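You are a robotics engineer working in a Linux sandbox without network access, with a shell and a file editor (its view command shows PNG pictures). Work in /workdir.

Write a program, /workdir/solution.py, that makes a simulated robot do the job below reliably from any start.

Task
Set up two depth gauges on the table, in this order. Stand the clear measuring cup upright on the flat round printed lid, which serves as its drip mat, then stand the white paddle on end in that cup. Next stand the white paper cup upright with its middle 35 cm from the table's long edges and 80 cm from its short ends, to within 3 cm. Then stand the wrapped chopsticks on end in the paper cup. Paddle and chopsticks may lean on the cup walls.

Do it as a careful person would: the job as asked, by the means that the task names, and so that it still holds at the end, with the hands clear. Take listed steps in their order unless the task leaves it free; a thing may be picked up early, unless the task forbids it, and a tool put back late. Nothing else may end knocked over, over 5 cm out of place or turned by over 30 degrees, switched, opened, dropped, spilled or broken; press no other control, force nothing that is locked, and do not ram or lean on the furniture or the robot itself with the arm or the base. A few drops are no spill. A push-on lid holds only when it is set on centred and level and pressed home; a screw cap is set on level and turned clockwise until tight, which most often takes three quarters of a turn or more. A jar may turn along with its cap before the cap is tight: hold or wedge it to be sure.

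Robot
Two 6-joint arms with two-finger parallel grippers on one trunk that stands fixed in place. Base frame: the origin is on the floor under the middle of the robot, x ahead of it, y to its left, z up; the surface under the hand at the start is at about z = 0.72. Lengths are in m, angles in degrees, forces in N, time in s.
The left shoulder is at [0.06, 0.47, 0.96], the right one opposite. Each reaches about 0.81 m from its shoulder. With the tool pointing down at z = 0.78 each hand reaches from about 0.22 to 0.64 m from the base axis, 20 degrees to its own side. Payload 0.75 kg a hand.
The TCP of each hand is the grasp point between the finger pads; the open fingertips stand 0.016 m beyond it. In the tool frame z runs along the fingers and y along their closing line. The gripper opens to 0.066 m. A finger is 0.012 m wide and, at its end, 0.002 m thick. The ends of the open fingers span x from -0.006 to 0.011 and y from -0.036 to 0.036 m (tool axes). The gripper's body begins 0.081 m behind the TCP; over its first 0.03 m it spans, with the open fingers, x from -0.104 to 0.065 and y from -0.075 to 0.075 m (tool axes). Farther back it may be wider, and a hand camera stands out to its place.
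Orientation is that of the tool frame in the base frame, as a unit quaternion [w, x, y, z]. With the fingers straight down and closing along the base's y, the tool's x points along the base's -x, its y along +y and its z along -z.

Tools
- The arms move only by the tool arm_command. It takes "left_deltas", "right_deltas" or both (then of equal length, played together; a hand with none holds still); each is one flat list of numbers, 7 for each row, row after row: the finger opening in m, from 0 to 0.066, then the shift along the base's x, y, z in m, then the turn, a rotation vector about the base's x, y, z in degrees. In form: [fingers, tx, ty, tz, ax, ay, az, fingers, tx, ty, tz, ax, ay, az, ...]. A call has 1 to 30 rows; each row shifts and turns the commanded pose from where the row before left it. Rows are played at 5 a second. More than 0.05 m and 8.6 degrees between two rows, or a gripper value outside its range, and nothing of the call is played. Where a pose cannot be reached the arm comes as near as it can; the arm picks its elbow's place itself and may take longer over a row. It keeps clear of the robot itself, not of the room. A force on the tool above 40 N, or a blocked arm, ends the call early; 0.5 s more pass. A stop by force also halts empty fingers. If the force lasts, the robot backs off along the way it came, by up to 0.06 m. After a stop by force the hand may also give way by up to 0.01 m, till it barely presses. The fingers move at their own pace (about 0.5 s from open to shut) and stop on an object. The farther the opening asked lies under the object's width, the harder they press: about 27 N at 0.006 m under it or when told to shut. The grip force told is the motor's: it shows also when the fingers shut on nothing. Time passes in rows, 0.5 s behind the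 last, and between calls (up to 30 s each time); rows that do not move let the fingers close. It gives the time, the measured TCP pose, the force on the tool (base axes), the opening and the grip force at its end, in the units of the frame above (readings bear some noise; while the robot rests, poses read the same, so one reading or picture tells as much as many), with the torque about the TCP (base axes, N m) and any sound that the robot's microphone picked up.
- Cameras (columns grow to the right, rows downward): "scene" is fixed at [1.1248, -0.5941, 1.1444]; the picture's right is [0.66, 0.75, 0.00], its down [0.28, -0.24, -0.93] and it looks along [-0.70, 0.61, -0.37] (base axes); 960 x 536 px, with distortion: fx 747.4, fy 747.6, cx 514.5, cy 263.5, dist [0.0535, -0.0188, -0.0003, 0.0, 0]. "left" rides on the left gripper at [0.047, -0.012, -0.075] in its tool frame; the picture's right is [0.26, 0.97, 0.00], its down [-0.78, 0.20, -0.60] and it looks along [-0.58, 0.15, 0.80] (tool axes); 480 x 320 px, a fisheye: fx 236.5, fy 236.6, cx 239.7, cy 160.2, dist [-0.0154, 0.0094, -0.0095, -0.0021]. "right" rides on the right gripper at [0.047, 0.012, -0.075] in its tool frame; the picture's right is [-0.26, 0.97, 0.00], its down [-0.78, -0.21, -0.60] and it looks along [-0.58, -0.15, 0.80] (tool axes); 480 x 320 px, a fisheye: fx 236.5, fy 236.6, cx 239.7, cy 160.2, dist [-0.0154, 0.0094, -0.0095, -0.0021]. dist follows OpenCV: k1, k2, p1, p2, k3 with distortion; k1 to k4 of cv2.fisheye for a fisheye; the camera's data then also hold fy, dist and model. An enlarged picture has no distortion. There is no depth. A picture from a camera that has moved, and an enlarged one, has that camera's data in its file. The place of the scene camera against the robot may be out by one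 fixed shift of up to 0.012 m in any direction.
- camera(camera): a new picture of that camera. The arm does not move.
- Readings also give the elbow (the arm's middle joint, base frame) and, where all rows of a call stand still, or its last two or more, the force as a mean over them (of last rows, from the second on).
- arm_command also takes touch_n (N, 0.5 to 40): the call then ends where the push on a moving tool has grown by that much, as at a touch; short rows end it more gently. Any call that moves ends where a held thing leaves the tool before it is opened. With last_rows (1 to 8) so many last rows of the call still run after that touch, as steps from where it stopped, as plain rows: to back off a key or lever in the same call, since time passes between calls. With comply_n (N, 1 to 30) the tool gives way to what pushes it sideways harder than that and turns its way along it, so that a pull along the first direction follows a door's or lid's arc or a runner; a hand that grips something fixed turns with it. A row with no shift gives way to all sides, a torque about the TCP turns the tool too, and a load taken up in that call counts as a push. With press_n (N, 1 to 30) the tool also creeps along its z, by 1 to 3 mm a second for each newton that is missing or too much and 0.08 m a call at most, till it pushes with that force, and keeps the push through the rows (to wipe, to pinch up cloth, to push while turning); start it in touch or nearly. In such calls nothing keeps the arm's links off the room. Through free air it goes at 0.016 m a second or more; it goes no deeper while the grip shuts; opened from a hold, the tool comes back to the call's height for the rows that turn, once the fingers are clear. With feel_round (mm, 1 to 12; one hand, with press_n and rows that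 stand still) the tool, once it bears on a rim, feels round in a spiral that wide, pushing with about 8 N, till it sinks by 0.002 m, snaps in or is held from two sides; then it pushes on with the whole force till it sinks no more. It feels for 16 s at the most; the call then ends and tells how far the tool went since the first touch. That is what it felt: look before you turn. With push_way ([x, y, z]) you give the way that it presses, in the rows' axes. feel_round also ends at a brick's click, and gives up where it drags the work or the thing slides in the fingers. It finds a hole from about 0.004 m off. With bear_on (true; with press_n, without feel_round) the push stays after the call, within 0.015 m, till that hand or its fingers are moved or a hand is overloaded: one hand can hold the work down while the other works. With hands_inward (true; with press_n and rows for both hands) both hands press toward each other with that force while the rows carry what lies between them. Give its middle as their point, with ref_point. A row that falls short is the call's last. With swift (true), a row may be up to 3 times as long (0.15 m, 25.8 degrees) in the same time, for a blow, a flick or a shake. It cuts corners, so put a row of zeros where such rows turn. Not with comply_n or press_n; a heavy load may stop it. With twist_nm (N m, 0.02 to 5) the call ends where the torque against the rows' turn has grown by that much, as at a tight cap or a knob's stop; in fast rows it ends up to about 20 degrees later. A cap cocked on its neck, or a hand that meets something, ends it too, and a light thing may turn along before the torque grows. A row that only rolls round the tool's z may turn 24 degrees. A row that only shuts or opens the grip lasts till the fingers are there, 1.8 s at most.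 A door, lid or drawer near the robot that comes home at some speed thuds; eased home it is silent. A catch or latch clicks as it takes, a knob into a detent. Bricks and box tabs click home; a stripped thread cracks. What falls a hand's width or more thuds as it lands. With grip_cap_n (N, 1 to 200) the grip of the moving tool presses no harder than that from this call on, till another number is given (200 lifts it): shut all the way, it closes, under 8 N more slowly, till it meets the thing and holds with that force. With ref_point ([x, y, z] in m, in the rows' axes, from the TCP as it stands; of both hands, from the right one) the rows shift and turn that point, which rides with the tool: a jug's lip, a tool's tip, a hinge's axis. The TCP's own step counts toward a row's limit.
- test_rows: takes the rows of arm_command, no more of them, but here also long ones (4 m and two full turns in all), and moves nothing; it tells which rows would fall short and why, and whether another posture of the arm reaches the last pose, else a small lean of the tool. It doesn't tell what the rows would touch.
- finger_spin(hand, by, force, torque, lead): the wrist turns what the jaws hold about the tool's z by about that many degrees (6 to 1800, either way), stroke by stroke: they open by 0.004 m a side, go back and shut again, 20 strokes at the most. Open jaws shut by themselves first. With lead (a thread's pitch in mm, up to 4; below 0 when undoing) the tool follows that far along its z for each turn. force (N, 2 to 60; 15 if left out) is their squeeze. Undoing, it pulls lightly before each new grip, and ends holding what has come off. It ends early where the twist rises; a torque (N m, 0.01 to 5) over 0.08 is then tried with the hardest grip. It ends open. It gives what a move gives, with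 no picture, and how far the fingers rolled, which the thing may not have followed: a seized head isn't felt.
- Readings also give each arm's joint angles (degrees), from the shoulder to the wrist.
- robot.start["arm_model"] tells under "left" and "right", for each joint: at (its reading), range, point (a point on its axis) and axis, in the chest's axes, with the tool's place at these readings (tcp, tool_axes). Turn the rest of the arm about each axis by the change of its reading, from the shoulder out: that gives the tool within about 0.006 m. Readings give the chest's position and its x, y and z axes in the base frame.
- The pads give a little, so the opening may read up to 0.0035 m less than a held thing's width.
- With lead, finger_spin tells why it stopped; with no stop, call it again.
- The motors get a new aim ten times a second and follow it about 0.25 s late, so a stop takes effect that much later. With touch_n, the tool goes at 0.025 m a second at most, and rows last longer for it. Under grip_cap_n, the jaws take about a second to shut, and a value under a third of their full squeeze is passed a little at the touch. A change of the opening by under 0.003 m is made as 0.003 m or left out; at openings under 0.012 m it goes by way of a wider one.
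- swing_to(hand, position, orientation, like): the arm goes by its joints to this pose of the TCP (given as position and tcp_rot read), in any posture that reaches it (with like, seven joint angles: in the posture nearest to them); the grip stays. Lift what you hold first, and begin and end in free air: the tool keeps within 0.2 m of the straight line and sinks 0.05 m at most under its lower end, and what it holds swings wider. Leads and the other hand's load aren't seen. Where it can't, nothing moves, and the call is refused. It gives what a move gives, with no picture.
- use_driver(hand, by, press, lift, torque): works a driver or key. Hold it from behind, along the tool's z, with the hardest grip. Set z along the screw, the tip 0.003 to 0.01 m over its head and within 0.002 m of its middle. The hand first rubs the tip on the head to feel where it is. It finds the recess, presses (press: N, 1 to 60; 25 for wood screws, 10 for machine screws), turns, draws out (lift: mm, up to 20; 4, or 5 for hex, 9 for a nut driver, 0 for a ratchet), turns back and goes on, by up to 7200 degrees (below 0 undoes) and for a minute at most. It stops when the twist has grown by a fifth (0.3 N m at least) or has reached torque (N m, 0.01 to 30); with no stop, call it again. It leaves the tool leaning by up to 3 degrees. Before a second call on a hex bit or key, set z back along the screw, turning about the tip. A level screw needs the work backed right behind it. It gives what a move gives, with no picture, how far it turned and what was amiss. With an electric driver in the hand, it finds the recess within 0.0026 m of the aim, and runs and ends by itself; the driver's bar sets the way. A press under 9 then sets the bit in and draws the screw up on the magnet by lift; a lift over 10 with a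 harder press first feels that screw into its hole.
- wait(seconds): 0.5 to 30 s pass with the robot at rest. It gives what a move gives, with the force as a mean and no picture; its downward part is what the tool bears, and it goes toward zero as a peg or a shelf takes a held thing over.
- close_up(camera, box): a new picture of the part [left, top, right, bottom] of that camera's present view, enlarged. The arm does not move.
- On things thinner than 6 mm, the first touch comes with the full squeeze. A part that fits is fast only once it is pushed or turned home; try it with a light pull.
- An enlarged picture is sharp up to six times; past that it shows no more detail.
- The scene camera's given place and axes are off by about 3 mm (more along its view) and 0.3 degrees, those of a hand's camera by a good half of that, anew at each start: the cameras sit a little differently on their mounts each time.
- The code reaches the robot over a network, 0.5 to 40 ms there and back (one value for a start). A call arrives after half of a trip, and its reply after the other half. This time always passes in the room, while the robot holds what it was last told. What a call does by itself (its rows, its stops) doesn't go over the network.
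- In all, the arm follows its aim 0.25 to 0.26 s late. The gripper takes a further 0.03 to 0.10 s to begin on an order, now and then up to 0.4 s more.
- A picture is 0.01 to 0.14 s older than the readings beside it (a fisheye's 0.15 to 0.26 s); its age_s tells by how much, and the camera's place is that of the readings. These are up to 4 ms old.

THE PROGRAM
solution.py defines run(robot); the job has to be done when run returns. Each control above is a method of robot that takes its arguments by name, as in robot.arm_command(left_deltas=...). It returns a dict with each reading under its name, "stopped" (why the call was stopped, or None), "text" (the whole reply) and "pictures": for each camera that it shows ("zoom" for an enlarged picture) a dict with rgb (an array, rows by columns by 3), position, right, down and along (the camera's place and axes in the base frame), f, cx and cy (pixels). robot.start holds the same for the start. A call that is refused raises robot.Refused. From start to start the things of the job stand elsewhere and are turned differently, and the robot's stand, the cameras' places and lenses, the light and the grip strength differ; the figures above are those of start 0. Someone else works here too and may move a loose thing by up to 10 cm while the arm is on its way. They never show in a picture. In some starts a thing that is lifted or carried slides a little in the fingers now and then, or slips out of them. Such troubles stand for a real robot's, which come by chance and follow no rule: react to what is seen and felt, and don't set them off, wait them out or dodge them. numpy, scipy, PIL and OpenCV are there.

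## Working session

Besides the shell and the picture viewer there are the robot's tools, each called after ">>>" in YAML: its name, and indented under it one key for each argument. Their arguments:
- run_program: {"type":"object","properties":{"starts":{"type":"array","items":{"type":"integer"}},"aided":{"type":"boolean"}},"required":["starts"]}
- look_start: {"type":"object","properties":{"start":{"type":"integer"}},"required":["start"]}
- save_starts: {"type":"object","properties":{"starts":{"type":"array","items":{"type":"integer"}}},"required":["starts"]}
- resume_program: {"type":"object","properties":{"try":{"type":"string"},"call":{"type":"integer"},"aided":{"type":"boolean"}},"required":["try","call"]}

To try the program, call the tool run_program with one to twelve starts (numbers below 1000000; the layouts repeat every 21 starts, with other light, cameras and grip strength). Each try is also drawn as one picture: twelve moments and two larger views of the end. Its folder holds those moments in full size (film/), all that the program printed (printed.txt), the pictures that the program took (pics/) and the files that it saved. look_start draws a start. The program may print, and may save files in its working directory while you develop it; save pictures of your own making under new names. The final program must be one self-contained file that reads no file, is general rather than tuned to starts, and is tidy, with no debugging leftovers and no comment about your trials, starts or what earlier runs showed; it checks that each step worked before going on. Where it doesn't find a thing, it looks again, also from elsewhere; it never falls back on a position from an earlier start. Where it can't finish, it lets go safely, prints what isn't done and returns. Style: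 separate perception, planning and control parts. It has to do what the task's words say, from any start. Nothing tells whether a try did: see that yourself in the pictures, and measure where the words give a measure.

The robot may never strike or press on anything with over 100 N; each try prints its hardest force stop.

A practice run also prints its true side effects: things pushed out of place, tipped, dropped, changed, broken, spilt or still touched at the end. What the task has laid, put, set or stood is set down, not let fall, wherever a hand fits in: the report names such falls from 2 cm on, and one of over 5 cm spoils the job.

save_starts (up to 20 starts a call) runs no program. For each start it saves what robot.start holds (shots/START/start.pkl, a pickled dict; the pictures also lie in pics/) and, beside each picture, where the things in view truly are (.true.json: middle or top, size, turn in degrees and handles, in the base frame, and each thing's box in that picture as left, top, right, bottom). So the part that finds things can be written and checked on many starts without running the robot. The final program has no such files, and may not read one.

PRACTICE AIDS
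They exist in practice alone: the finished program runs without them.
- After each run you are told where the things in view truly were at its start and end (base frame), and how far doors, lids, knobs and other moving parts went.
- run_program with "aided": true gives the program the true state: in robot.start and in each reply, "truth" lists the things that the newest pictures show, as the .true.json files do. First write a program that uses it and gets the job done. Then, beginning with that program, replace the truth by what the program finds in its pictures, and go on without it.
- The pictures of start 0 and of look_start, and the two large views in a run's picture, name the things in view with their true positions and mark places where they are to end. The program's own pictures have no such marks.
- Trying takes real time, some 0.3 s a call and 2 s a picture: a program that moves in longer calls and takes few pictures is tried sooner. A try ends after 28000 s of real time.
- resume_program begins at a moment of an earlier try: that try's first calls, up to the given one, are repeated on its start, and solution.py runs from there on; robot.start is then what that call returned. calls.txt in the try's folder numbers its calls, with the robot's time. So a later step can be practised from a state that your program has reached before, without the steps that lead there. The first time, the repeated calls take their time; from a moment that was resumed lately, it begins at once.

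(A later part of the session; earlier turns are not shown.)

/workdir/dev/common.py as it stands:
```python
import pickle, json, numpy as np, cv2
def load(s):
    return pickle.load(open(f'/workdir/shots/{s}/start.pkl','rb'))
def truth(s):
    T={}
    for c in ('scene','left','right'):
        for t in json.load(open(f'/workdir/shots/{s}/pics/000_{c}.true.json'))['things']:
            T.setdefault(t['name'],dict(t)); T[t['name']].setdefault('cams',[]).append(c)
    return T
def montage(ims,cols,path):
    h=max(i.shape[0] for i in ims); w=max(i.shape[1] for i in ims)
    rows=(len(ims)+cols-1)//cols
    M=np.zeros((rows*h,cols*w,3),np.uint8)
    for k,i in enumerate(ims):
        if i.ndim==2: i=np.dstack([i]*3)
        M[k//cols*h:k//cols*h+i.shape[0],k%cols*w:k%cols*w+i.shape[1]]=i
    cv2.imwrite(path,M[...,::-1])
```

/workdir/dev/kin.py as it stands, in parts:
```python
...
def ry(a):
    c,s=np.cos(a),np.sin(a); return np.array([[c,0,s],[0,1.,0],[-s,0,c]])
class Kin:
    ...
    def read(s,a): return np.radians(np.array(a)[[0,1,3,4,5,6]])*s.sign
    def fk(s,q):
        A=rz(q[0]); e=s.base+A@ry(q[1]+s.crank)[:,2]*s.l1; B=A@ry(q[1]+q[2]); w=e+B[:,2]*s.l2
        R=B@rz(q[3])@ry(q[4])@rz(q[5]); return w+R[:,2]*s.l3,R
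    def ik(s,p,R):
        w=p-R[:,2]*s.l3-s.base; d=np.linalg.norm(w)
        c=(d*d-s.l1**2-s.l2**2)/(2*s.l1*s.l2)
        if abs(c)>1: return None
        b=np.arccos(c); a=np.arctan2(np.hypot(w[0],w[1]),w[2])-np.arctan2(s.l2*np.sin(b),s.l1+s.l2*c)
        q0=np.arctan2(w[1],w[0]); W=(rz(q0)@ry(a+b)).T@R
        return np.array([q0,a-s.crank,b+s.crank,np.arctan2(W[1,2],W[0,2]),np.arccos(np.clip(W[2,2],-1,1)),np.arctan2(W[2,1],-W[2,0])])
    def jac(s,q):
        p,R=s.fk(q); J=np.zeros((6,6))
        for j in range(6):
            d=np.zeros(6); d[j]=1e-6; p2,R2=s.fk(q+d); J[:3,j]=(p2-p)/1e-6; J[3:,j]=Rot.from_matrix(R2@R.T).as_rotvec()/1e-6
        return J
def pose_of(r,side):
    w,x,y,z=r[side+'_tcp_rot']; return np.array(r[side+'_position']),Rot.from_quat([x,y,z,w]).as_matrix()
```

>>> run_program:
  starts: [0,6]
  aided: true

```text
start 0: the program ran to its end; ended at 109 s after 85 calls; force stops 1, the hardest at 40 N; side effects: none; picture: runs/004_start0/film.png
truly, at the start (base frame, m): measuring cup middle [0.588, -0.372, 0.765], turned 52.0 degrees; moulded cup lid middle [0.499, -0.19, 0.722], turned -179.0 degrees; mixing paddle middle [0.605, 0.312, 0.724], turned -125.0 degrees; beaker top [0.588, -0.372, 0.724], turned 52.0 degrees; paper cup middle [0.27, -0.278, 0.773], turned 115.0 degrees; first drawing table top [0.5, -0.05, 0.72], turned -180.0 degrees; wrapped chopsticks middle [0.293, 0.104, 0.722], turned 164.0 degrees; line cup top [0.27, -0.278, 0.724], turned 115.0 degrees; soup spoon middle [0.487, -0.55, 0.726], turned 180.0 degrees
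truly, at the end (base frame, m): measuring cup middle [0.588, -0.372, 0.765], turned 52.0 degrees; moulded cup lid middle [0.499, -0.19, 0.722], turned -179.0 degrees; mixing paddle middle [0.655, 0.26, 0.724], turned -123.0 degrees; beaker top [0.588, -0.372, 0.724], turned 52.0 degrees; paper cup middle [0.27, -0.278, 0.773], turned 115.0 degrees; first drawing table top [0.5, -0.05, 0.72], turned -180.0 degrees; wrapped chopsticks middle [0.293, 0.104, 0.722], turned 164.0 degrees; line cup top [0.27, -0.278, 0.724], turned 115.0 degrees; soup spoon middle [0.487, -0.55, 0.726], turned 180.0 degrees
: [0.3772, -0.3401, 1.0247]
right_tcp_rot: [-0.003, -0.001, 1.0, -0.003]
right_contact_force: [1.8, 0.4, 0.2]
right_moment: [-0.05, 0.12, 0.01]
right_gripper_width: 0.0659
right_grip_force: 0.0
right_joint angles: [22.3, -2.5, 0.0, 99.7, -0.1, 83.2, 22.2]
right_elbow: [0.103, -0.4522, 1.2619]
left joints allow a turn about the tool's z of: [240.0, -100.0]
chest position: [-0.0002, 0.0001, 0.9601]
chest axes: [[1.0, 0.0, 0.0003], [0.0, 1.0, 0.0], [-0.0003, 0.0, 1.0]]
stops so far: 1, the hardest at 40 N
stopped in row 6 (left hand): the force on the tool passed its limit at 40 N (the readings are from after the stop); the commanded pose is now the measured one
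t: 10.7
left_position: [0.6013, 0.3131, 0.7377]
left_tcp_rot: [-0.007, -0.457, 0.889, 0.006]
left_contact_force: [-18.4, 5.5, 1.4]
left_mean force: [-10.35, 2.96, 1.41]
left_moment: [-0.03, -0.36, 0.02]
left_gripper_width: 0.017
left_grip_force: 27.1
left_joint angles: [16.1, 60.9, 0.0, 52.0, 0.1, 68.2, 70.4]
left_elbow: [0.3399, 0.3891, 1.0539]
right_position: [0.3772, -0.34, 1.0247]
right_tcp_rot: [-0.003, -0.001, 1.0, -0.003]
right_contact_force: [0.2, -0.4, 0.8]
right_mean force: [1.18, -0.09, 0.5]
right_moment: [-0.04, 0.15, 0.02]
right_gripper_width: 0.0659
right_grip_force: 0.0
right_joint angles: [22.3, -2.5, 0.0, 99.7, -0.1, 83.2, 22.2]
right_elbow: [0.103, -0.4522, 1.2619]
left joints allow a turn about the tool's z of: [240.0, -100.0]
chest position: [0.0, 0.0001, 0.9601]
chest axes: [[1.0, 0.0, 0.0], [0.0, 1.0, 0.0], [0.0, 0.0, 1.0]]
stops so far: 1, the hardest at 40 N
STOP t: 68.0
left_position: [0.5315, 0.1768, 1.1017]
left_tcp_rot: [0.431, -0.352, 0.773, -0.304]
left_contact_force: [0.9, -1.3, 1.4]
left_moment: [-0.02, 0.12, 0.14]
left_gripper_width: 0.0
left_grip_force: 19.8
left_joint angles: [41.3, 7.8, 0.0, 93.6, -58.2, 32.5, 128.0]
left_elbow: [0.1349, 0.4042, 1.2489]
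right_position: [0.3772, -0.34, 1.0247]
right_tcp_rot: [-0.003, -0.001, 1.0, -0.003]
right_contact_force: [1.7, -0.2, 0.0]
right_moment: [-0.07, 0.13, 0.01]
right_gripper_width: 0.0659
right_grip_force: 0.0
right_joint angles: [22.3, -2.5, 0.0, 99.7, -0.1, 83.2, 22.2]
right_elbow: [0.103, -0.4522, 1.2619]
left joints allow a turn about the tool's z of: [300.0, -40.0]
chest position: [0.0, 0.0001, 0.9601]
chest axes: [[1.0, 0.0, 0.0], [0.0, 1.0, 0.0], [0.0, 0.0, 1.0]]
heard: thud
stops so far: 1, the hardest at 40 N
stopped in row 8 (left hand): the held thing left the tool; the commanded pose is now the measured one

start 6: the program ran to its end; ended at 124 s after 85 calls; force stops 1, the hardest at 40 N; side effects: paddle was dropped, not set down; picture: runs/004_start6/film.png
truly, at the start (base frame, m): measuring cup middle [0.442, -0.348, 0.765], turned -21.0 degrees; moulded cup lid middle [0.536, -0.175, 0.722], turned -115.0 degrees; mixing paddle middle [0.577, 0.274, 0.724], turned -132.0 degrees; beaker top [0.442, -0.348, 0.724], turned -21.0 degrees; paper cup middle [0.259, -0.239, 0.773], turned 89.0 degrees; first drawing table top [0.5, -0.05, 0.72], turned -180.0 degrees; wrapped chopsticks middle [0.319, 0.211, 0.722], turned -61.0 degrees; line cup top [0.259, -0.239, 0.724], turned 89.0 degrees; soup spoon middle [0.464, -0.55, 0.726], turned 180.0 degrees
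truly, at the end (base frame, m): measuring cup middle [0.442, -0.348, 0.765], turned -21.0 degrees; moulded cup lid middle [0.536, -0.175, 0.722], turned -115.0 degrees; mixing paddle middle [0.606, 0.599, 0.724], turned 174.0 degrees; beaker top [0.442, -0.348, 0.724], turned -21.0 degrees; paper cup middle [0.259, -0.239, 0.773], turned 89.0 degrees; first drawing table top [0.5, -0.05, 0.72], turned -180.0 degrees; wrapped chopsticks middle [0.319, 0.211, 0.722], turned -61.0 degrees; line cup top [0.259, -0.239, 0.724], turned 89.0 degrees; soup spoon middle [0.464, -0.55, 0.726], turned 180.0 degrees
]
right_position: [0.4102, -0.385, 1.0203]
right_tcp_rot: [-0.007, -0.002, 1.0, -0.002]
right_contact_force: [0.2, 0.2, 1.1]
right_moment: [0.06, 0.09, 0.0]
right_gripper_width: 0.0659
right_grip_force: 0.1
right_joint angles: [13.7, 1.2, 0.0, 96.2, -0.1, 83.4, 13.5]
right_elbow: [0.1241, -0.4541, 1.2591]
left joints allow a turn about the tool's z of: [240.0, -100.0]
chest position: [-0.0001, -0.0, 0.9601]
chest axes: [[1.0, 0.0, 0.0002], [0.0, 1.0, 0.0], [-0.0002, 0.0, 1.0]]
stops so far: 1, the hardest at 40 N
stopped in row 6 (left hand): the force on the tool passed its limit at 40 N (the readings are from after the stop); the commanded pose is now the measured one
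t: 10.0
left_position: [0.576, 0.2723, 0.7378]
left_tcp_rot: [-0.002, -0.401, 0.916, -0.001]
left_contact_force: [0.3, -0.6, 0.9]
left_mean force: [-1.9, 0.19, 0.89]
left_moment: [0.2, 0.19, -0.03]
left_gripper_width: 0.0169
left_grip_force: 28.1
left_joint angles: [20.9, 57.3, 0.0, 59.2, 0.4, 63.6, 68.0]
left_elbow: [0.3261, 0.3688, 1.0721]
right_position: [0.4102, -0.3849, 1.0203]
right_tcp_rot: [-0.007, -0.002, 1.0, -0.002]
right_contact_force: [0.6, -0.6, 0.4]
right_mean force: [0.45, -0.61, 0.37]
right_moment: [0.07, 0.12, -0.02]
right_gripper_width: 0.0659
right_grip_force: 0.1
right_joint angles: [13.7, 1.2, 0.0, 96.2, -0.2, 83.4, 13.5]
right_elbow: [0.1241, -0.4541, 1.2591]
left joints allow a turn about the tool's z of: [240.0, -100.0]
chest position: [0.0001, -0.0, 0.9601]
chest axes: [[1.0, 0.0, 0.0], [0.0, 1.0, 0.0], [0.0, 0.0, 1.0]]
stops so far: 1, the hardest at 40 N
STOP t: 108.7
left_position: [0.5817, 0.5478, 0.9252]
left_tcp_rot: [0.017, -0.026, 0.737, 0.675]
left_contact_force: [6.0, -0.7, -1.0]
left_moment: [-0.24, 0.07, -0.14]
left_gripper_width: 0.0
left_grip_force: 16.7
left_joint angles: [13.0, 53.6, 0.0, 65.9, -78.8, 99.4, 34.4]
left_elbow: [0.33, 0.4078, 1.0901]
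right_position: [0.4102, -0.3848, 1.0203]
right_tcp_rot: [-0.007, -0.002, 1.0, -0.003]
right_contact_force: [1.2, 0.0, 0.1]
right_moment: [0.09, 0.13, 0.0]
right_gripper_width: 0.0659
right_grip_force: 0.0
right_joint angles: [13.8, 1.2, 0.0, 96.2, -0.2, 83.4, 13.5]
right_elbow: [0.1241, -0.4541, 1.2591]
left joints allow a turn about the tool's z of: [210.0, -140.0]
chest position: [0.0001, -0.0, 0.9601]
chest axes: [[1.0, 0.0, 0.0], [0.0, 1.0, 0.0], [0.0, 0.0, 1.0]]
stops so far: 1, the hardest at 40 N
stopped in row 7 (left hand): the held thing left the tool; the commanded pose is now the measured one
```

```bash
cd /workdir/dev; cat > an1.py <<'EOF'
from common import *; from kin import *
import sys
np.set_printoptions(precision=1,suppress=True,linewidth=220,sign=' ',floatmode='fixed')
for run in sys.argv[1:]:
  log=pickle.load(open(f'../runs/{run}/log.pkl','rb')); k=Kin(log[0][2],'left'); print(run)
  for n,kw,r,cmd in log:
    if 'left_position' in r: last=r
    if r['stopped']: print(r['stopped'])
    if r['stopped'] and 'left the' in r['stopped']: break
    if n=='camera':
        t=[t for t in r['truth'] if t['name']=='mixing paddle']
        if not t: print('none');continue
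        t=t[0]; p,R=pose_of(last,'left'); q=k.read(last['left_joint angles'])
        a=R[:,0]
        print('%5.1f'%last['t'],np.degrees(q).round().astype(int),'tool',R.T@(t['centre']-p)*1000,'yaw',t['yaw'],'%.0f'%((t['yaw']-np.degrees(np.arctan2(a[1],a[0]))+90)%180-90),'tilt',t['tilt'],'%.0f'%np.degrees(np.arccos(-R[2,2])),last['left_gripper_width'],last['left_grip_force'])
EOF
python3 an1.py 004_start0 004_start6
```

```text
004_start0
  6.2 [-16  54  51   0  76 -71] tool [-2.2 -2.2 88.3] yaw -125.0 0 tilt 0 1 0.0499 0.0
  7.6 [-16  59  53   0  69 -71] tool [-1.6 -3.7 27.7] yaw -125.0 0 tilt 0 1 0.0499 0.1
stopped in row 6 (left hand): the force on the tool passed its limit at 40 N (the readings are from after the stop); the commanded pose is now the measured one
  9.2 [-16  61  52   0  68 -70] tool [-1.4 -3.9 13.5] yaw -125.0 1 tilt 0 1 0.049 0.0
 10.7 [-16  61  52   0  68 -70] tool [-1.2 -0.3 13.7] yaw -124.0 2 tilt 0 1 0.017 27.1
 12.2 [-16  54  50   0  78 -70] tool [-1.4  0.3 13.7] yaw -124.0 2 tilt 2 3 0.017 27.0
 19.1 [-48  26  66  19  76 -11] tool [-4.8  1.6 10.3] yaw 140.0 2 tilt 22 23 0.017 27.1
 22.1 [-38  12  82  17  48 -25] tool [-3.6 -0.5 13.0] yaw 161.0 1 tilt 42 40 0.017 27.3
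 26.4 [-48  18  89  46  38 -97] tool [-3.8 -5.1 12.6] yaw -142.0 4 tilt 53 50 0.017 26.9
 29.8 [ -49   14  104   50   23 -155] tool [ 3.8 -4.8 15.8] yaw -110.0 5 tilt 50 50 0.017 27.1
 32.2 [ -39   20   93   52   32 -133] tool [ 2.5 -4.6 15.0] yaw -108.0 6 tilt 54 51 0.017 27.0
 34.7 [ -28   23   91   47   56 -160] tool [ 3.8 -4.3 13.9] yaw -60.0 8 tilt 47 42 0.017 27.4
 37.7 [ -10   24   78   52   51 -117] tool [ 0.6 -3.9 14.5] yaw -71.0 11 tilt 61 53 0.017 26.7
 40.9 [-25  31  61  33  45 -90] tool [ 3.1 -2.8 19.1] yaw -101.0 15 tilt 62 52 0.0166 27.5
 44.0 [ -30   35   58    8   40 -142] tool [  5.8   2.0  21.1] yaw -69.0 13 tilt 37 48 0.0166 27.1
 46.4 [ -24   34   51   21   46 -162] tool [  4.4   1.3  20.6] yaw -49.0 14 tilt 41 52 0.0166 26.9
 49.7 [ -31   33   66   45   87 -150] tool [ 3.3 -3.3 17.0] yaw -39.0 17 tilt 59 45 0.0166 27.1
 51.1 [ -38   33   65   49   86 -141] tool [ 2.5 -4.0 16.3] yaw -51.0 20 tilt 63 48 0.0166 26.5
 55.7 [ -32   18  100   98   58 -121] tool [-0.1 -7.3 18.3] yaw -11.0 -63 tilt 97 82 0.0166 26.3
 58.4 [ -26   11   95   78   58 -158] tool [10.1 -7.3 19.8] yaw -48.0 17 tilt 79 72 0.0166 26.8
 61.0 [ -44   16   89   88   49 -158] tool [ 9.0 -8.4 20.7] yaw -70.0 20 tilt 88 79 0.0166 27.0
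 63.4 [ -41    9  100   68   32 -152] tool [ 8.8 -6.6 23.2] yaw -85.0 22 tilt 71 62 0.0166 27.5
 65.5 [ -48    8   91   46   36 -158] tool [ 8.6 -3.8 24.9] yaw -75.0 27 tilt 56 57 0.0166 26.7
stopped in row 8 (left hand): the held thing left the tool; the commanded pose is now the measured one
004_start6
  5.2 [-21  50  59   0  72 -68] tool [-3.9 -2.4 86.7] yaw -132.0 0 tilt 0 0 0.05 0.0
  6.5 [-21  56  59   0  65 -69] tool [-2.7 -0.6 26.9] yaw -132.0 0 tilt 0 1 0.05 0.1
stopped in row 6 (left hand): the force on the tool passed its limit at 40 N (the readings are from after the stop); the commanded pose is now the measured one
  8.6 [-21  57  59   0  64 -68] tool [-1.7 -0.0 13.7] yaw -132.0 1 tilt 0 0 0.0494 0.1
 10.0 [-21  57  59   0  64 -68] tool [-1.8 -3.8 13.8] yaw -137.0 -4 tilt 0 0 0.0169 28.1
 11.5 [-21  51  56   0  74 -68] tool [-3.2 -3.9 15.1] yaw -138.0 -5 tilt 4 2 0.0169 27.6
 18.0 [-48  27  65  18  76 -10] tool [-13.2  -7.0   9.2] yaw 132.0 -6 tilt 26 22 0.0169 28.4
 20.9 [-38  13  82  16  48 -24] tool [ -9.3 -13.1  10.6] yaw 151.0 -9 tilt 43 40 0.0169 28.2
 25.2 [-47  18  89  48  37 -98] tool [  4.6 -20.7   7.3] yaw -152.0 -6 tilt 54 51 0.0169 28.2
 28.6 [ -49   15  103   53   23 -157] tool [19.5 -2.2 10.4] yaw -122.0 -7 tilt 53 51 0.0169 28.3
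 30.9 [ -39   21   93   55   31 -136] tool [ 15.6 -12.5   6.2] yaw -119.0 -6 tilt 55 52 0.0169 28.1
 33.4 [ -29   24   90   49   56 -161] tool [ 9.9 -6.0  3.1] yaw -73.0 -5 tilt 47 43 0.0169 27.4
 36.4 [ -11   25   78   53   51 -119] tool [  1.9 -14.6  -0.3] yaw -87.0 -5 tilt 57 54 0.0169 28.2
 39.5 [-25  32  61  34  44 -92] tool [  4.4 -14.9   4.7] yaw -119.0 -4 tilt 56 53 0.0169 27.6
 42.7 [ -31   36   55   10   40 -144] tool [  9.2   6.5  10.9] yaw -88.0 -6 tilt 52 49 0.0169 28.5
 45.0 [ -24   35   50   22   47 -163] tool [ 9.2  7.1  7.4] yaw -70.0 -7 tilt 56 53 0.0169 27.8
 48.4 [ -32   34   65   46   87 -151] tool [ 1.4 -6.7  0.1] yaw -59.0 -3 tilt 50 46 0.0169 27.9
 49.8 [ -38   34   64   50   87 -141] tool [ 1.1 -8.5 -1.1] yaw -73.0 -3 tilt 54 49 0.0169 28.3
 54.3 [ -32   18  100   98   58 -122] tool [ -3.6 -25.8  -1.9] yaw -161.0 -35 tilt 84 82 0.0169 28.0
 57.1 [ -26   12   94   79   58 -160] tool [ 14.6 -16.7  -1.1] yaw -68.0 -3 tilt 76 72 0.0169 28.2
 59.6 [ -44   17   88   90   49 -160] tool [ 20.4 -18.8  -0.1] yaw -93.0 -3 tilt 82 79 0.0169 28.2
 61.9 [ -42   10  100   72   31 -156] tool [ 24.4 -10.5   5.8] yaw -112.0 -5 tilt 66 63 0.0169 28.5
 64.1 [ -48    9   91   49   36 -160] tool [23.3 -1.0  8.3] yaw -107.0 -5 tilt 61 58 0.0169 27.7
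 68.2 [-31   8  96  74  25 -81] tool [ -2.6 -26.0   6.0] yaw 152.0 -22 tilt 72 70 0.0169 28.4
 71.3 [ -50   21   98   54   20 -103] tool [ 14.8 -21.4  11.7] yaw -167.0 -8 tilt 53 51 0.0169 28.3
 74.9 [-45  43  55  58  20 -69] tool [  1.3 -28.7   8.8] yaw 154.0 -22 tilt 74 72 0.0169 27.7
 78.2 [ -35   40   71   32   34 -104] tool [ 16.6 -12.0   9.1] yaw -130.0 -5 tilt 45 42 0.0169 28.1
 83.2 [ -27   26   78   60   82 -161] tool [ 10.1 -10.0   0.0] yaw -46.0 -1 tilt 65 59 0.0169 28.6
 87.7 [ -33   40   53   19   94 -112] tool [ 7.1 -4.2 12.1] yaw -103.0 -3 tilt 26 20 0.0169 28.5
 91.4 [-40  45  56  70  90 -59] tool [-10.5  -5.2  -3.1] yaw 153.0 -12 tilt 76 70 0.0169 27.5
 94.2 [-29  40  61  86  98 -84] tool [-14.0  -4.0  -3.7] yaw 143.0 -23 tilt 94 88 0.0169 27.6
 96.3 [-10  41  59  63 100 -83] tool [-2.5 -2.2  1.1] yaw -143.0 -13 tilt 72 66 0.0169 28.1
100.2 [-10  47  45  63 103  26] tool [ 9.6  8.3  0.7] yaw 165.0 -4 tilt 68 64 0.0169 28.4
102.2 [-10  46  46  44  88  16] tool [ 2.3  5.5  2.2] yaw 152.0 -5 tilt 49 44 0.0169 28.5
103.9 [-10  52  38  53  88   6] tool [ 1.5  5.9  0.5] yaw 159.0 -5 tilt 58 53 0.0169 27.8
106.2 [-10  54  45  65  97 -29] tool [-0.4  7.0  1.8] yaw 177.0 -11 tilt 72 67 0.0169 28.1
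stopped in row 7 (left hand): the held thing left the tool; the commanded pose is now the measured one
```

```bash
cd /workdir/dev; cat > an2.py <<'EOF'
from common import *; from kin import *
from scipy.optimize import least_squares
import sys
np.set_printoptions(precision=1,suppress=True,linewidth=220,sign=' ',floatmode='fixed')
def rx(a):
    c,s=np.cos(a),np.sin(a); return np.array([[1.,0,0],[0,c,-s],[0,s,c]])
for run in sys.argv[1:]:
  log=pickle.load(open(f'../runs/{run}/log.pkl','rb')); k=Kin(log[0][2],'left'); print(run)
  D=[]
  for n,kw,r,cmd in log:
    if 'left_position' in r: last=r
    if r['stopped'] and 'left the' in r['stopped']: break
    if n=='camera' and last['left_gripper_width']<0.02:
        t=[t for t in r['truth'] if t['name']=='mixing paddle'][0]
        D.append((k.ik(*pose_of(last,'left')),t,last['t']))
  D=D[1:]
  print(D[5][1])
  def res(x,full=False):
    out=[]
    for q,t,tt in D:
        J=k.jac(q)
        dq=np.radians(x[:6]+x[15:21]*J[2])
        p,R=k.fk(q+dq); u=(tt-12)/50
        c=p+R@(x[9:12]+u*np.array([x[21],0,x[22]]))/1000+x[6:9]/1000
        O=R@Rot.from_rotvec(x[12:15]+u*np.array([0,x[23],0]),degrees=True).as_matrix()@(ry(np.pi) if FL else rx(np.pi))
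        yaw=np.degrees(np.arctan2(O[1,0],O[0,0])); tilt=np.degrees(np.arccos(O[2,2]))
        out.append([*((c-t['centre'])*1000),((yaw-t['yaw']+180)%360-180)*np.hypot(O[1,0],O[0,0]),tilt-t['tilt']])
    if full: return np.array(out)
    return np.r_[np.ravel(out),x[:6]/10,x[6:12]/60,x[12:15]/5,x[15:21]/10,x[21:]/20]
  best=None
  for FL in (0,1):
    s=least_squares(res,np.zeros(24),loss='soft_l1')
    if best is None or s.cost<best[0]: best=(s.cost,FL,s.x)
  _,FL,x=best
  print('dq',x[:6],'shift',x[6:9],'off',x[9:12],x[12:15],'sag',x[15:21],'creep',x[21:]); print(res(x,True).T)
EOF
python3 an2.py 004_start0 004_start6
```

```text
004_start0
{'name': 'mixing paddle', 'centre': [0.567, 0.174, 0.97], 'size': [0.22, 0.054, 0.008], 'yaw': -108.0, 'tilt': 54, 'foot_top_z': [0.905, 1.036]}
dq [-0.3 -0.9  1.3  1.3 -0.7 -3.4] shift [ 0.2 -3.5  9.7] off [-2.6  0.8 16.4] [ 0.5  2.3 -0.2] sag [ 0.0 -1.4  1.5 -4.7 -9.0 -0.0] creep [  7.4  10.8 -23.9]
[[-0.4  0.1  0.2  0.3 -1.2  0.3 -1.8  0.4 -0.3 -0.4  0.4  0.0  0.8  2.8 -0.7  2.5 -0.2 -0.8]
 [ 0.3  0.1 -0.2 -0.5  0.6 -0.1 -0.0 -0.5  0.7  1.3 -0.7 -0.5 -0.2 -0.5  2.3  0.0  0.0 -0.4]
 [ 3.2 -0.8 -0.2 -2.3 -0.6  0.1 -0.1 -0.4  1.2 -0.6  0.1  0.6 -0.5 -0.7  1.4 -0.2  0.4  0.8]
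 [ 1.4  0.2  1.5  1.7  1.0  1.9  0.0  0.2 -1.7 -1.6 -1.0 -2.1 -2.0  0.4  3.9  2.7  0.2 -6.1]
 [ 1.2  1.6 -0.1  1.5 -0.1  0.7 -1.0  0.1 -2.4  2.6  1.4 -2.3 -1.7  2.6  2.5  1.5  0.2 -0.2]]
004_start6
{'name': 'mixing paddle', 'centre': [0.564, 0.159, 0.976], 'size': [0.22, 0.054, 0.008], 'yaw': -119.0, 'tilt': 55, 'foot_top_z': [0.907, 1.045]}
dq [-1.3  0.4  0.3  4.9 -2.0  3.5] shift [-7.8 -6.6  0.9] off [-7.5 -0.5 15.5] [-0.0  1.2 -1.4] sag [ 0.0  0.7 -0.3  1.1 -2.2 -0.0] creep [ 7.3  1.3 -1.7]
[[ 0.5  1.1  0.3 -0.2 -0.6 -0.3 -0.9 -0.4 -0.8  0.4  0.5  1.9  2.1  0.3 -1.0  0.5  0.6  0.5 -0.3 -1.1  0.1 -0.7 -0.0 -0.3 -1.2 -0.2 -0.1  0.9 -0.6 -0.0  0.5]
 [ 0.8 -0.5  0.1  0.6 -0.0  0.1 -0.1 -0.2 -0.3 -0.8  0.6 -0.6 -1.1 -1.5  0.9  0.4  0.8  1.6  0.0 -0.3 -0.8 -0.6 -0.3 -0.4  0.7 -0.1  1.4  0.3  0.3  0.4 -1.3]
 [-0.3  0.2 -0.1  1.0  0.2 -0.0 -0.2 -2.8 -1.3  0.1  0.6 -1.3 -1.1  0.9 -0.0  2.2  0.6  0.3 -1.4 -0.2  0.4 -0.4  0.5  0.6  1.2 -1.3  1.5 -0.7 -1.4  0.0  0.4]
 [ 0.4  0.6 -0.0 -0.8  0.1 -0.2 -0.4  0.1 -0.2  0.1  0.7 -0.3  0.5 -0.3 -0.2  0.1  0.1  1.0 -0.2  0.2 -0.3  0.5 -1.2 -0.4 -0.0  0.4 -0.3  0.3 -0.2 -0.0  3.3]
 [-0.6  0.2 -1.0 -0.3 -0.5 -0.5 -0.2  0.3 -0.2 -0.8 -0.4  0.5  0.3  0.4  0.1  0.7 -0.0  0.2  0.5  0.5  1.4  0.6 -0.7 -0.3 -0.3  0.0 -0.3  0.0 -0.0  0.2 -0.2]]
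```

```bash
cd /workdir/dev; python3 -c "
from common import *
ims=[]
for run,idx in (('004_start0',[0,1,2,3,4,8,11,12,16,19,21,22]),('004_start6',[2,3,4,10,20,30,33,35])):
  log=pickle.load(open(f'../runs/{run}/log.pkl','rb'))
  P=[r['pictures']['left']['rgb'] for n,k,r,c in log if n=='camera']
  for i in idx:
    im=P[i].copy(); cv2.putText(im,run[-1]+':'+str(i),(180,25),0,.8,(0,255,0),2); ims.append(im)
montage(ims,4,'a.png')
"
```

```text
(no output)
```

View /workdir/dev/a.png

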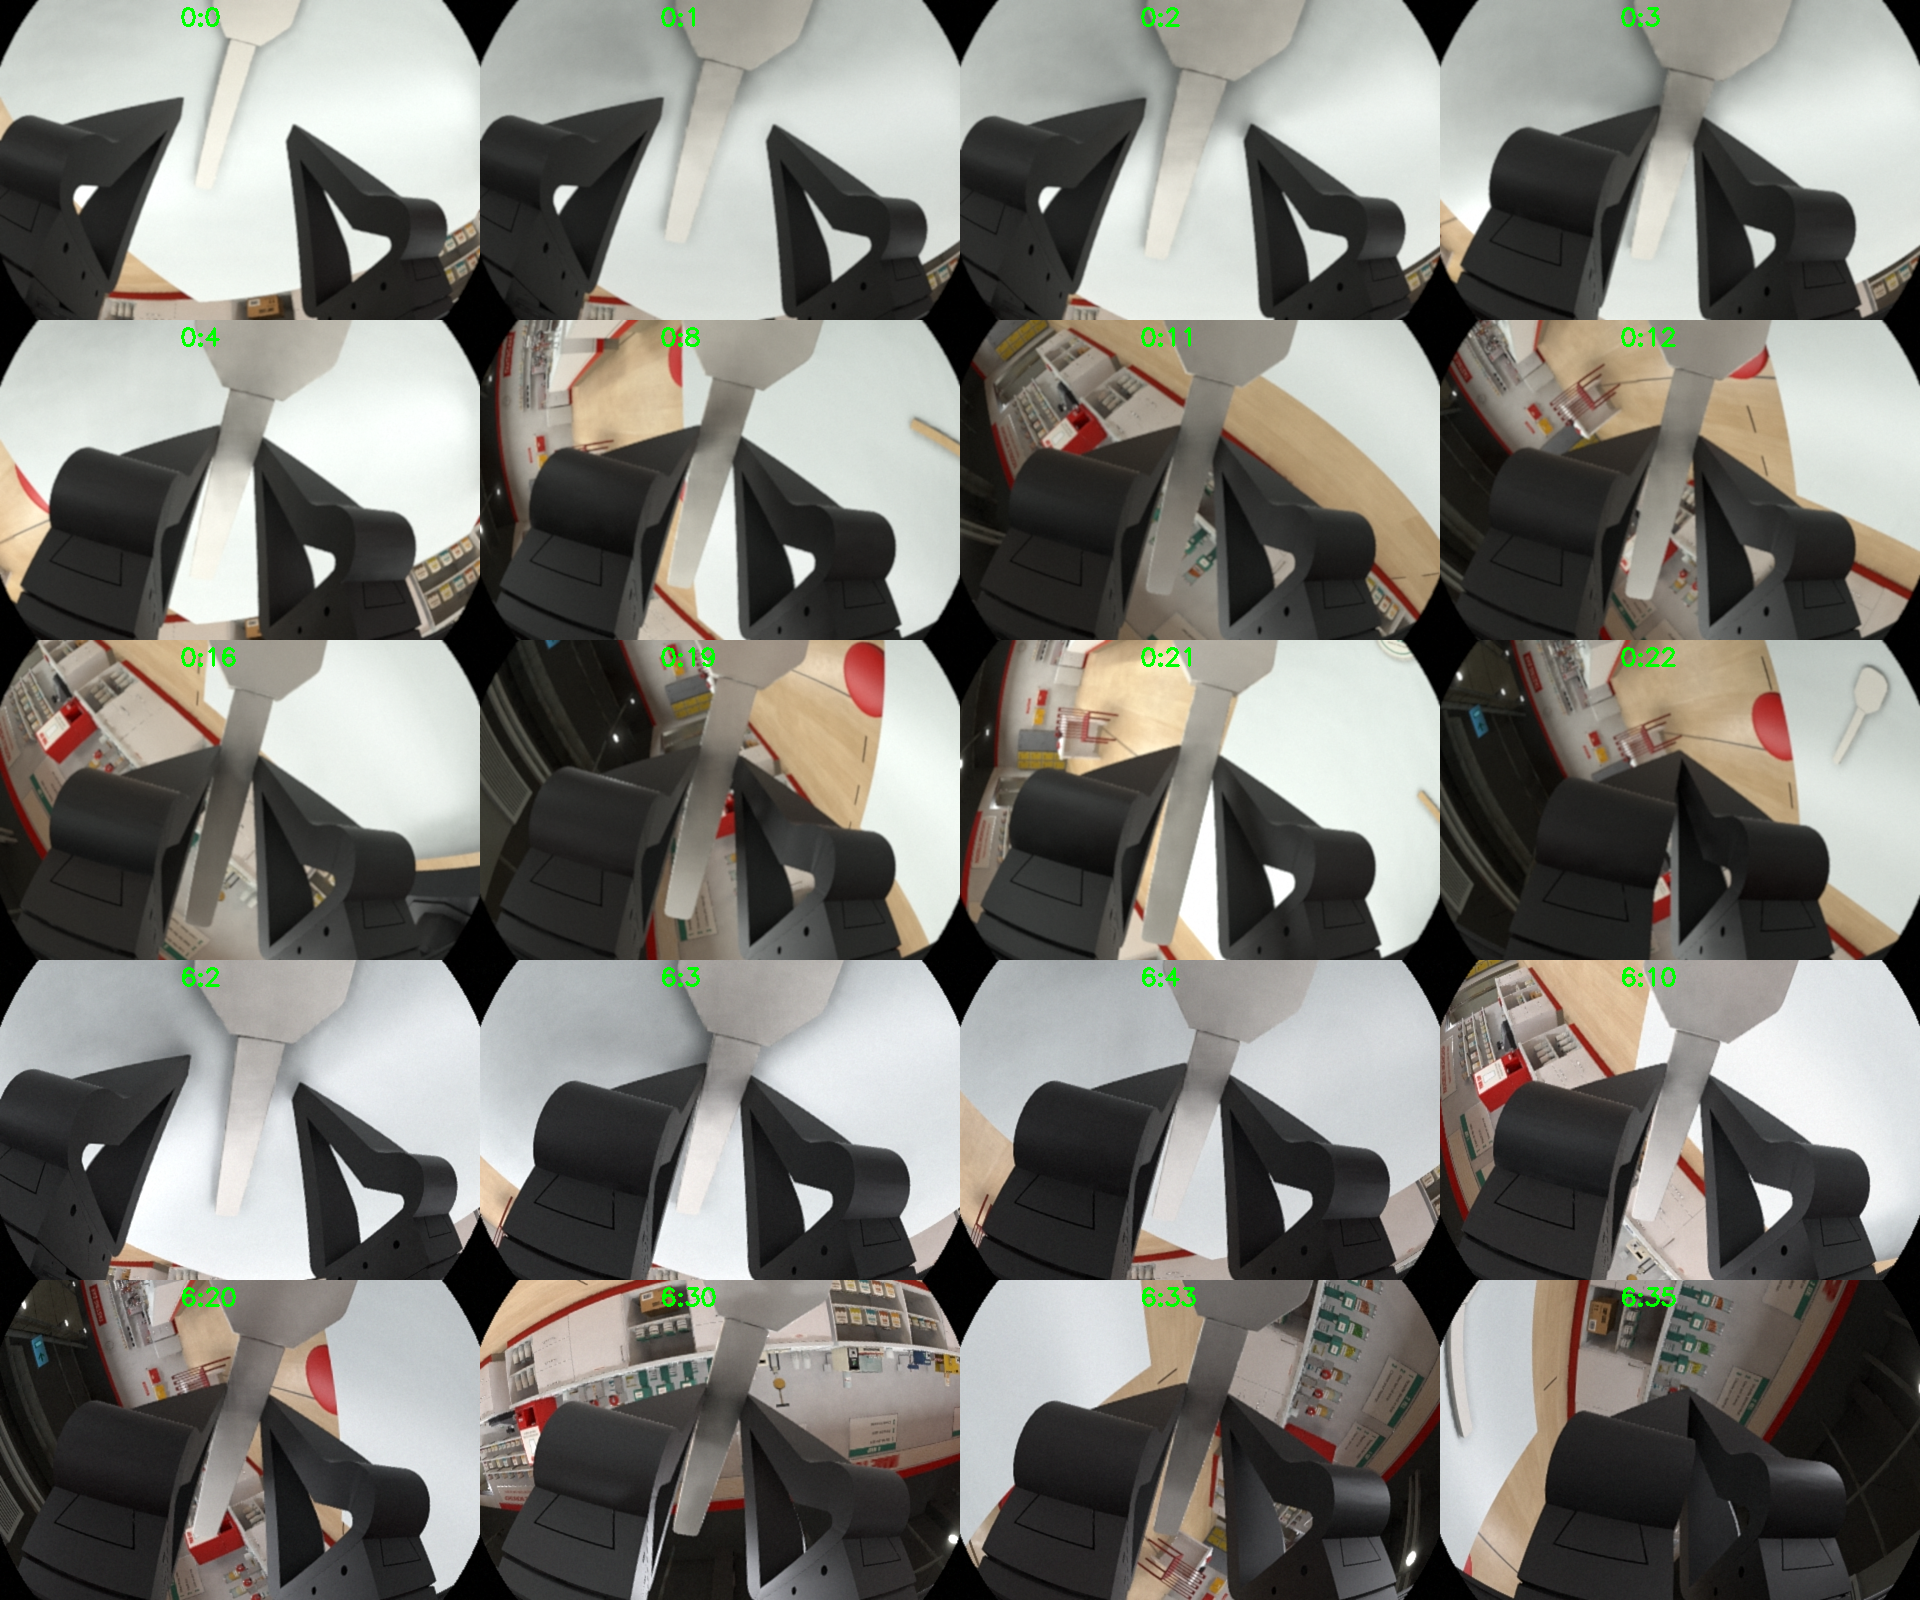

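```bash
cd /workdir/dev; cat > an3.py <<'EOF'
from common import *; from kin import *
import sys
np.set_printoptions(precision=2,suppress=True,linewidth=220,sign=' ',floatmode='fixed')
for run in sys.argv[1:]:
  log=pickle.load(open(f'../runs/{run}/log.pkl','rb')); k=Kin(log[0][2],'left'); print(run)
  cp,cR=pose_of(log[0][2],'left'); qc=k.ik(cp,cR); D=[]
  for n,kw,r,cmd in log:
    if n!='arm_command': continue
    for row in np.reshape(kw['left_deltas'],(-1,7)):
        cp=cp+row[1:4]; cR=Rot.from_rotvec(row[4:],degrees=True).as_matrix()@cR
    q=k.ik(*pose_of(r,'left'))
    if r['stopped']: cp,cR=pose_of(r,'left'); qc=q; continue
    q1=k.ik(cp,cR)
    if q1 is None: continue
    D.append((np.degrees(q1-qc),np.degrees(q1-q),k.jac(q)[2])); qc=q1
  for d in D[:14]: print(d[0].round().astype(int),d[1])
  dq,lag,g=map(np.array,zip(*D))
  for j in range(6):
    m=abs(dq[:,j])>4
    A=np.c_[np.sign(dq[m,j]),np.ones(m.sum()),g[m,j]]; x=np.linalg.lstsq(A,lag[m,j],rcond=1e-3)[0]
    print(j,'pos %.2f+-%.2f'%(lag[m&(dq[:,j]>0),j].mean(),lag[m&(dq[:,j]>0),j].std()),'neg %.2f+-%.2f'%(lag[m&(dq[:,j]<0),j].mean(),lag[m&(dq[:,j]<0),j].std()),x,(A@x-lag[m,j]).std())
EOF
python3 an3.py 004_start0 004_start6; sed -n 1,14p ../runs/004_start0/calls.txt
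```

```text
004_start0
[ 47  19   7   0 -27  -8] [ 0.06 -0.42  0.09  0.15 -0.32 -0.36]
[ 0  5  1  0 -7  0] [ 0.00 -0.15 -0.58  0.07 -0.00 -0.35]
[ 0  0  0  0  0  0] [ 0.03  0.09 -0.16 -0.08  0.16  0.57]
[ 0 -8 -2  0 11  0] [ 0.09 -1.83 -0.38 -0.04  0.59  0.46]
[-24 -29  29   1  -6  70] [-1.26 -3.02  3.05  1.82 -1.88 -1.16]
[ -9  -1 -10  21   1 -14] [-1.32 -3.35  3.28  2.53 -1.63 -2.65]
[ 11 -13  16  -1 -27 -16] [-0.99 -2.75  3.06  3.49 -1.12 -3.88]
[ -9   8   5  27  -8 -70] [-0.77  0.29  1.13  0.84  0.65 -1.24]
[ -1  -6  15   1 -17 -54] [-0.04 -2.26  1.66 -1.81 -1.28  1.78]
[ 11   8 -12   4  10  20] [ 0.13 -0.12  0.99 -0.05 -0.28 -0.04]
[ 11   3  -1  -6  23 -27] [ 0.48 -0.35  1.57 -0.87 -1.58 -0.33]
[ 18   0 -14   5  -3  43] [ 0.30 -1.06  1.19 -0.62  0.01  0.22]
[-15   8 -16 -17  -6  26] [-0.45 -0.92  1.88  0.87 -0.37 -1.06]
[ -4   3  -2 -30  -8 -48] [ 0.44 -1.67  3.51 -3.36 -2.95  2.82]
0 pos 0.22+-4.28 neg -0.88+-4.37 [ 0.55 -0.33  0.00] 4.328768560528413
1 pos -6.36+-10.70 neg -2.71+-8.53 [-0.75 26.31 52.13] 9.136721558403993
2 pos -3.44+-14.58 neg 3.25+-19.44 [-4.41 32.51 86.00] 16.690670398823976
3 pos 30.82+-34.38 neg 13.79+-23.10 [   9.21   36.92 -346.02] 13.075832630794638
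4 pos 25.31+-32.31 neg 9.52+-24.16 [   7.16   11.07 -119.79] 26.84772858989786
5 pos 80.27+-119.56 neg 24.08+-66.45 [ 28.10  52.18   0.00] 93.00317206925868
004_start6
[ 34  19   1   0 -21 -14] [ 0.16 -0.03 -1.01  0.25  0.63 -0.28]
[ 0  6  1  0 -7  0] [ 0.14 -0.70  0.35  0.27 -0.21 -0.17]
[ 0  0  0  0  0  0] [ 0.02  0.01 -0.01  0.09  0.07 -0.03]
[ 0 -9 -2  0 11  0] [-0.04 -2.50  0.94  0.15 -0.06  0.02]
[-19 -24  21   0  -1  69] [-1.25 -3.15  3.54  1.97 -2.63 -1.12]
[ -9  -1 -10  21   1 -13] [-1.23 -3.79  3.49  2.62 -1.66 -2.67]
[ 11 -13  17  -1 -27 -15] [-1.06 -3.09  3.09  3.68 -0.93 -4.25]
[-10   8   6  29  -9 -72] [-0.82  0.03  1.48  0.90  0.72 -1.85]
[ -1  -6  14   4 -16 -57] [-0.11 -2.57  1.95 -1.59 -1.19  1.01]
[ 11   8 -11   2  10  21] [-0.13 -0.27  0.83 -1.14  0.08  0.39]
[ 11   3  -1  -7  23 -26] [ 0.61 -0.37  1.57 -0.92 -1.68 -0.80]
[ 18  -1 -13   4  -4  43] [ 0.54 -1.82  1.35 -0.51 -0.46  0.06]
[-15   8 -16 -18  -7  26] [-0.12 -1.20  1.98  0.32 -0.35 -0.62]
[ -5   3  -3 -28  -7 -49] [ 0.62 -2.53  4.93 -3.44 -3.53  2.49]
0 pos 0.02+-0.55 neg -0.39+-0.54 [ 0.21 -0.18  0.00] 0.5429912961801778
1 pos -0.60+-0.90 neg -3.13+-0.91 [ 1.35  1.07  5.29] 0.8601380470225569
2 pos 2.25+-0.80 neg 2.94+-1.83 [-0.38  4.90  6.38] 1.3531500982163076
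3 pos 0.94+-2.07 neg -0.64+-1.28 [ 0.84  0.68 -4.51] 1.7205685746096149
4 pos -0.75+-1.34 neg -0.40+-1.55 [-0.29 -0.33 10.71] 1.314052171612758
5 pos -1.39+-1.95 neg -1.41+-1.82 [ 0.01 -1.40  0.00] 1.8742212853157592
1 0.8 s swing_to
2 1.5 s swing_to
3 6.2 s arm_command
4 6.3 s camera
5 7.6 s arm_command
6 7.6 s camera
7 9.2 s arm_command
8 9.2 s camera
9 10.7 s arm_command
10 10.7 s camera
11 12.2 s arm_command
12 12.2 s camera
13 17.0 s arm_command
14 19.1 s arm_command
```

```bash
cd /workdir/dev; cat > an3.py <<'EOF'
from common import *; from kin import *
import sys
np.set_printoptions(precision=1,suppress=True,linewidth=220,sign=' ',floatmode='fixed')
for run in sys.argv[1:]:
  log=pickle.load(open(f'../runs/{run}/log.pkl','rb')); k=Kin(log[0][2],'left'); print(run)
  cp,cR=pose_of(log[0][2],'left'); c=0
  for n,kw,r,cmd in log:
    if n!='arm_command': continue
    for row in np.reshape(kw['left_deltas'],(-1,7)):
        cp=cp+row[1:4]; cR=Rot.from_rotvec(row[4:],degrees=True).as_matrix()@cR
    p,R=pose_of(r,'left'); c+=1
    if c>18: break
    print(len(kw['left_deltas'])//7,r['t'],(cp-p)*1000,Rot.from_matrix(cR@R.T).as_rotvec(degrees=True),np.degrees(k.read(r['left_joint angles'])).round().astype(int),[ (a,b) for a,b in r.items() if not a.startswith(('left_','right_','chest','left joints','stops so','truth','text','t','stopped'))])
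    if r['stopped']: cp,cR=pose_of(r,'left')
EOF
python3 an3.py 004_start6
```

```text
004_start6
16 5.2 [ 3.7  1.1  5.3] [ 0.1 -0.5  0.4] [-21  50  59   0  72 -68] [('pictures', {})]
4 6.5 [ 2.0  1.6  5.1] [ 0.0 -0.6  0.2] [-21  56  59   0  65 -69] [('pictures', {})]
6 8.6 [  1.1   1.2 -15.7] [ 0.1 -0.2  0.7] [-21  57  59   0  64 -68] [('pictures', {})]
1 10.0 [-0.1  0.5 -0.1] [ 0.1  0.0 -0.0] [-21  57  59   0  64 -68] [('pictures', {})]
5 11.5 [ 1.5 -0.4 19.4] [-0.4 -1.6 -0.1] [-21  51  56   0  74 -68] [('pictures', {})]
19 15.8 [-7.3  0.7  8.6] [ 0.0 -2.9 -0.5] [-39  28  74  -2  76   2] [('pictures', {})]
8 18.0 [-8.1  3.8 18.0] [-0.7 -3.3  0.6] [-48  27  65  18  76 -10] [('pictures', {})]
12 20.9 [-10.2   5.8  11.1] [-0.3 -2.1  1.5] [-38  13  82  16  48 -24] [('pictures', {})]
19 25.2 [ -7.8   0.7 -10.3] [ 0.8  0.9  0.6] [-47  18  89  48  37 -98] [('pictures', {})]
14 28.6 [-9.1  2.4 10.1] [-1.5  0.2 -0.8] [ -49   15  103   53   23 -157] [('pictures', {})]
9 30.9 [-4.7  0.9 -4.8] [-0.1  1.1  0.2] [ -39   21   93   55   31 -136] [('pictures', {})]
10 33.4 [-3.2  3.0 -7.6] [-1.6  0.4  0.5] [ -29   24   90   49   56 -161] [('pictures', {})]
12 36.4 [-5.7  4.8  8.1] [-0.7 -0.6  0.3] [ -11   25   78   53   51 -119] [('pictures', {})]
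13 39.5 [-5.5  1.3 -0.5] [ 0.0  0.3  0.0] [-25  32  61  34  44 -92] [('pictures', {})]
13 42.7 [-7.3  2.5 -1.0] [-1.8  0.0 -1.3] [ -31   36   55   10   40 -144] [('pictures', {})]
9 45.0 [-11.8   6.3  29.6] [-2.2 -2.9 -1.2] [ -24   35   50   22   47 -163] [('pictures', {})]
14 48.4 [-10.3   3.9   4.5] [-1.4 -0.4  0.3] [ -32   34   65   46   87 -151] [('pictures', {})]
4 49.8 [-8.3  3.6 15.0] [-2.8 -1.7 -0.2] [ -38   34   64   50   87 -141] [('pictures', {})]
```

```bash
cd /workdir/dev; cat > exp2.py <<'EOF'
import pickle, time
def run(robot):
    log=[('start',{},robot.start,None)]
    rng=np.random.default_rng(1)
    K={s:Kin(robot.start,s) for s in ('left','right')}
    cmd={s:pose_of(robot.start,s) for s in K}
    def call(name,**kw):
        r=getattr(robot,name)(**kw); log.append((name,kw,r,dict(cmd)))
        if r['stopped']: print('STOP',r['stopped'])
        return r
    def go(Q,n,z=1):
        rows={}
        for side,q1 in Q.items():
            k=K[side]; q0=k.ik(*cmd[side]); rr=[]
            for i in range(1,n+1):
                p,R=k.fk(q0+(q1-q0)*i/n)
                rr+=[0.066,*(p-cmd[side][0]),*np.degrees(Rot.from_matrix(R@cmd[side][1].T).as_rotvec())]; cmd[side]=(p,R)
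            rows[side+'_deltas']=[float(v) for v in rr+[0.066,0,0,0,0,0,0]*z]
        return call('arm_command',**rows)
    M=np.array([-1,1,1,-1,1,-1])
    for base in ([25,10,100,0,70,20],[28,45,55,10,50,-60],[20,20,85,60,50,-150],[25,20,90,-40,55,100]):
        q=np.radians(base); Q={'right':q,'left':q*M}
        go({s:(Q[s]+K[s].ik(*cmd[s]))/2 for s in Q},25 if base[5]==100 else 14,0);go(Q,25 if base[5]==100 else 14)
        for i in range(12):
            Q={s:(q*M if s=='left' else q)+np.radians(rng.uniform(-1,1,6)*[4,3,3,12,10,12]) for s in K}
            go(Q,8 if i%2 else 12,i%3)
            if i%4==0:
                call('wait',seconds=1)
            if i%2==0:
                call('camera',camera='left'); call('camera',camera='right')
        for d in ([2,0,0],[0,0,2]):
            print(call('test_rows',left_deltas=[0.066,*d,0,0,0])['text'][:90], np.linalg.norm(cmd['left'][0]-cmd['left'][1][:,2]*K['left'].l3+d-K['left'].base))
    pickle.dump(log,open('log.pkl','wb'))
EOF
cat kin.py exp2.py > ../solution.py
```

```text
(no output)
```

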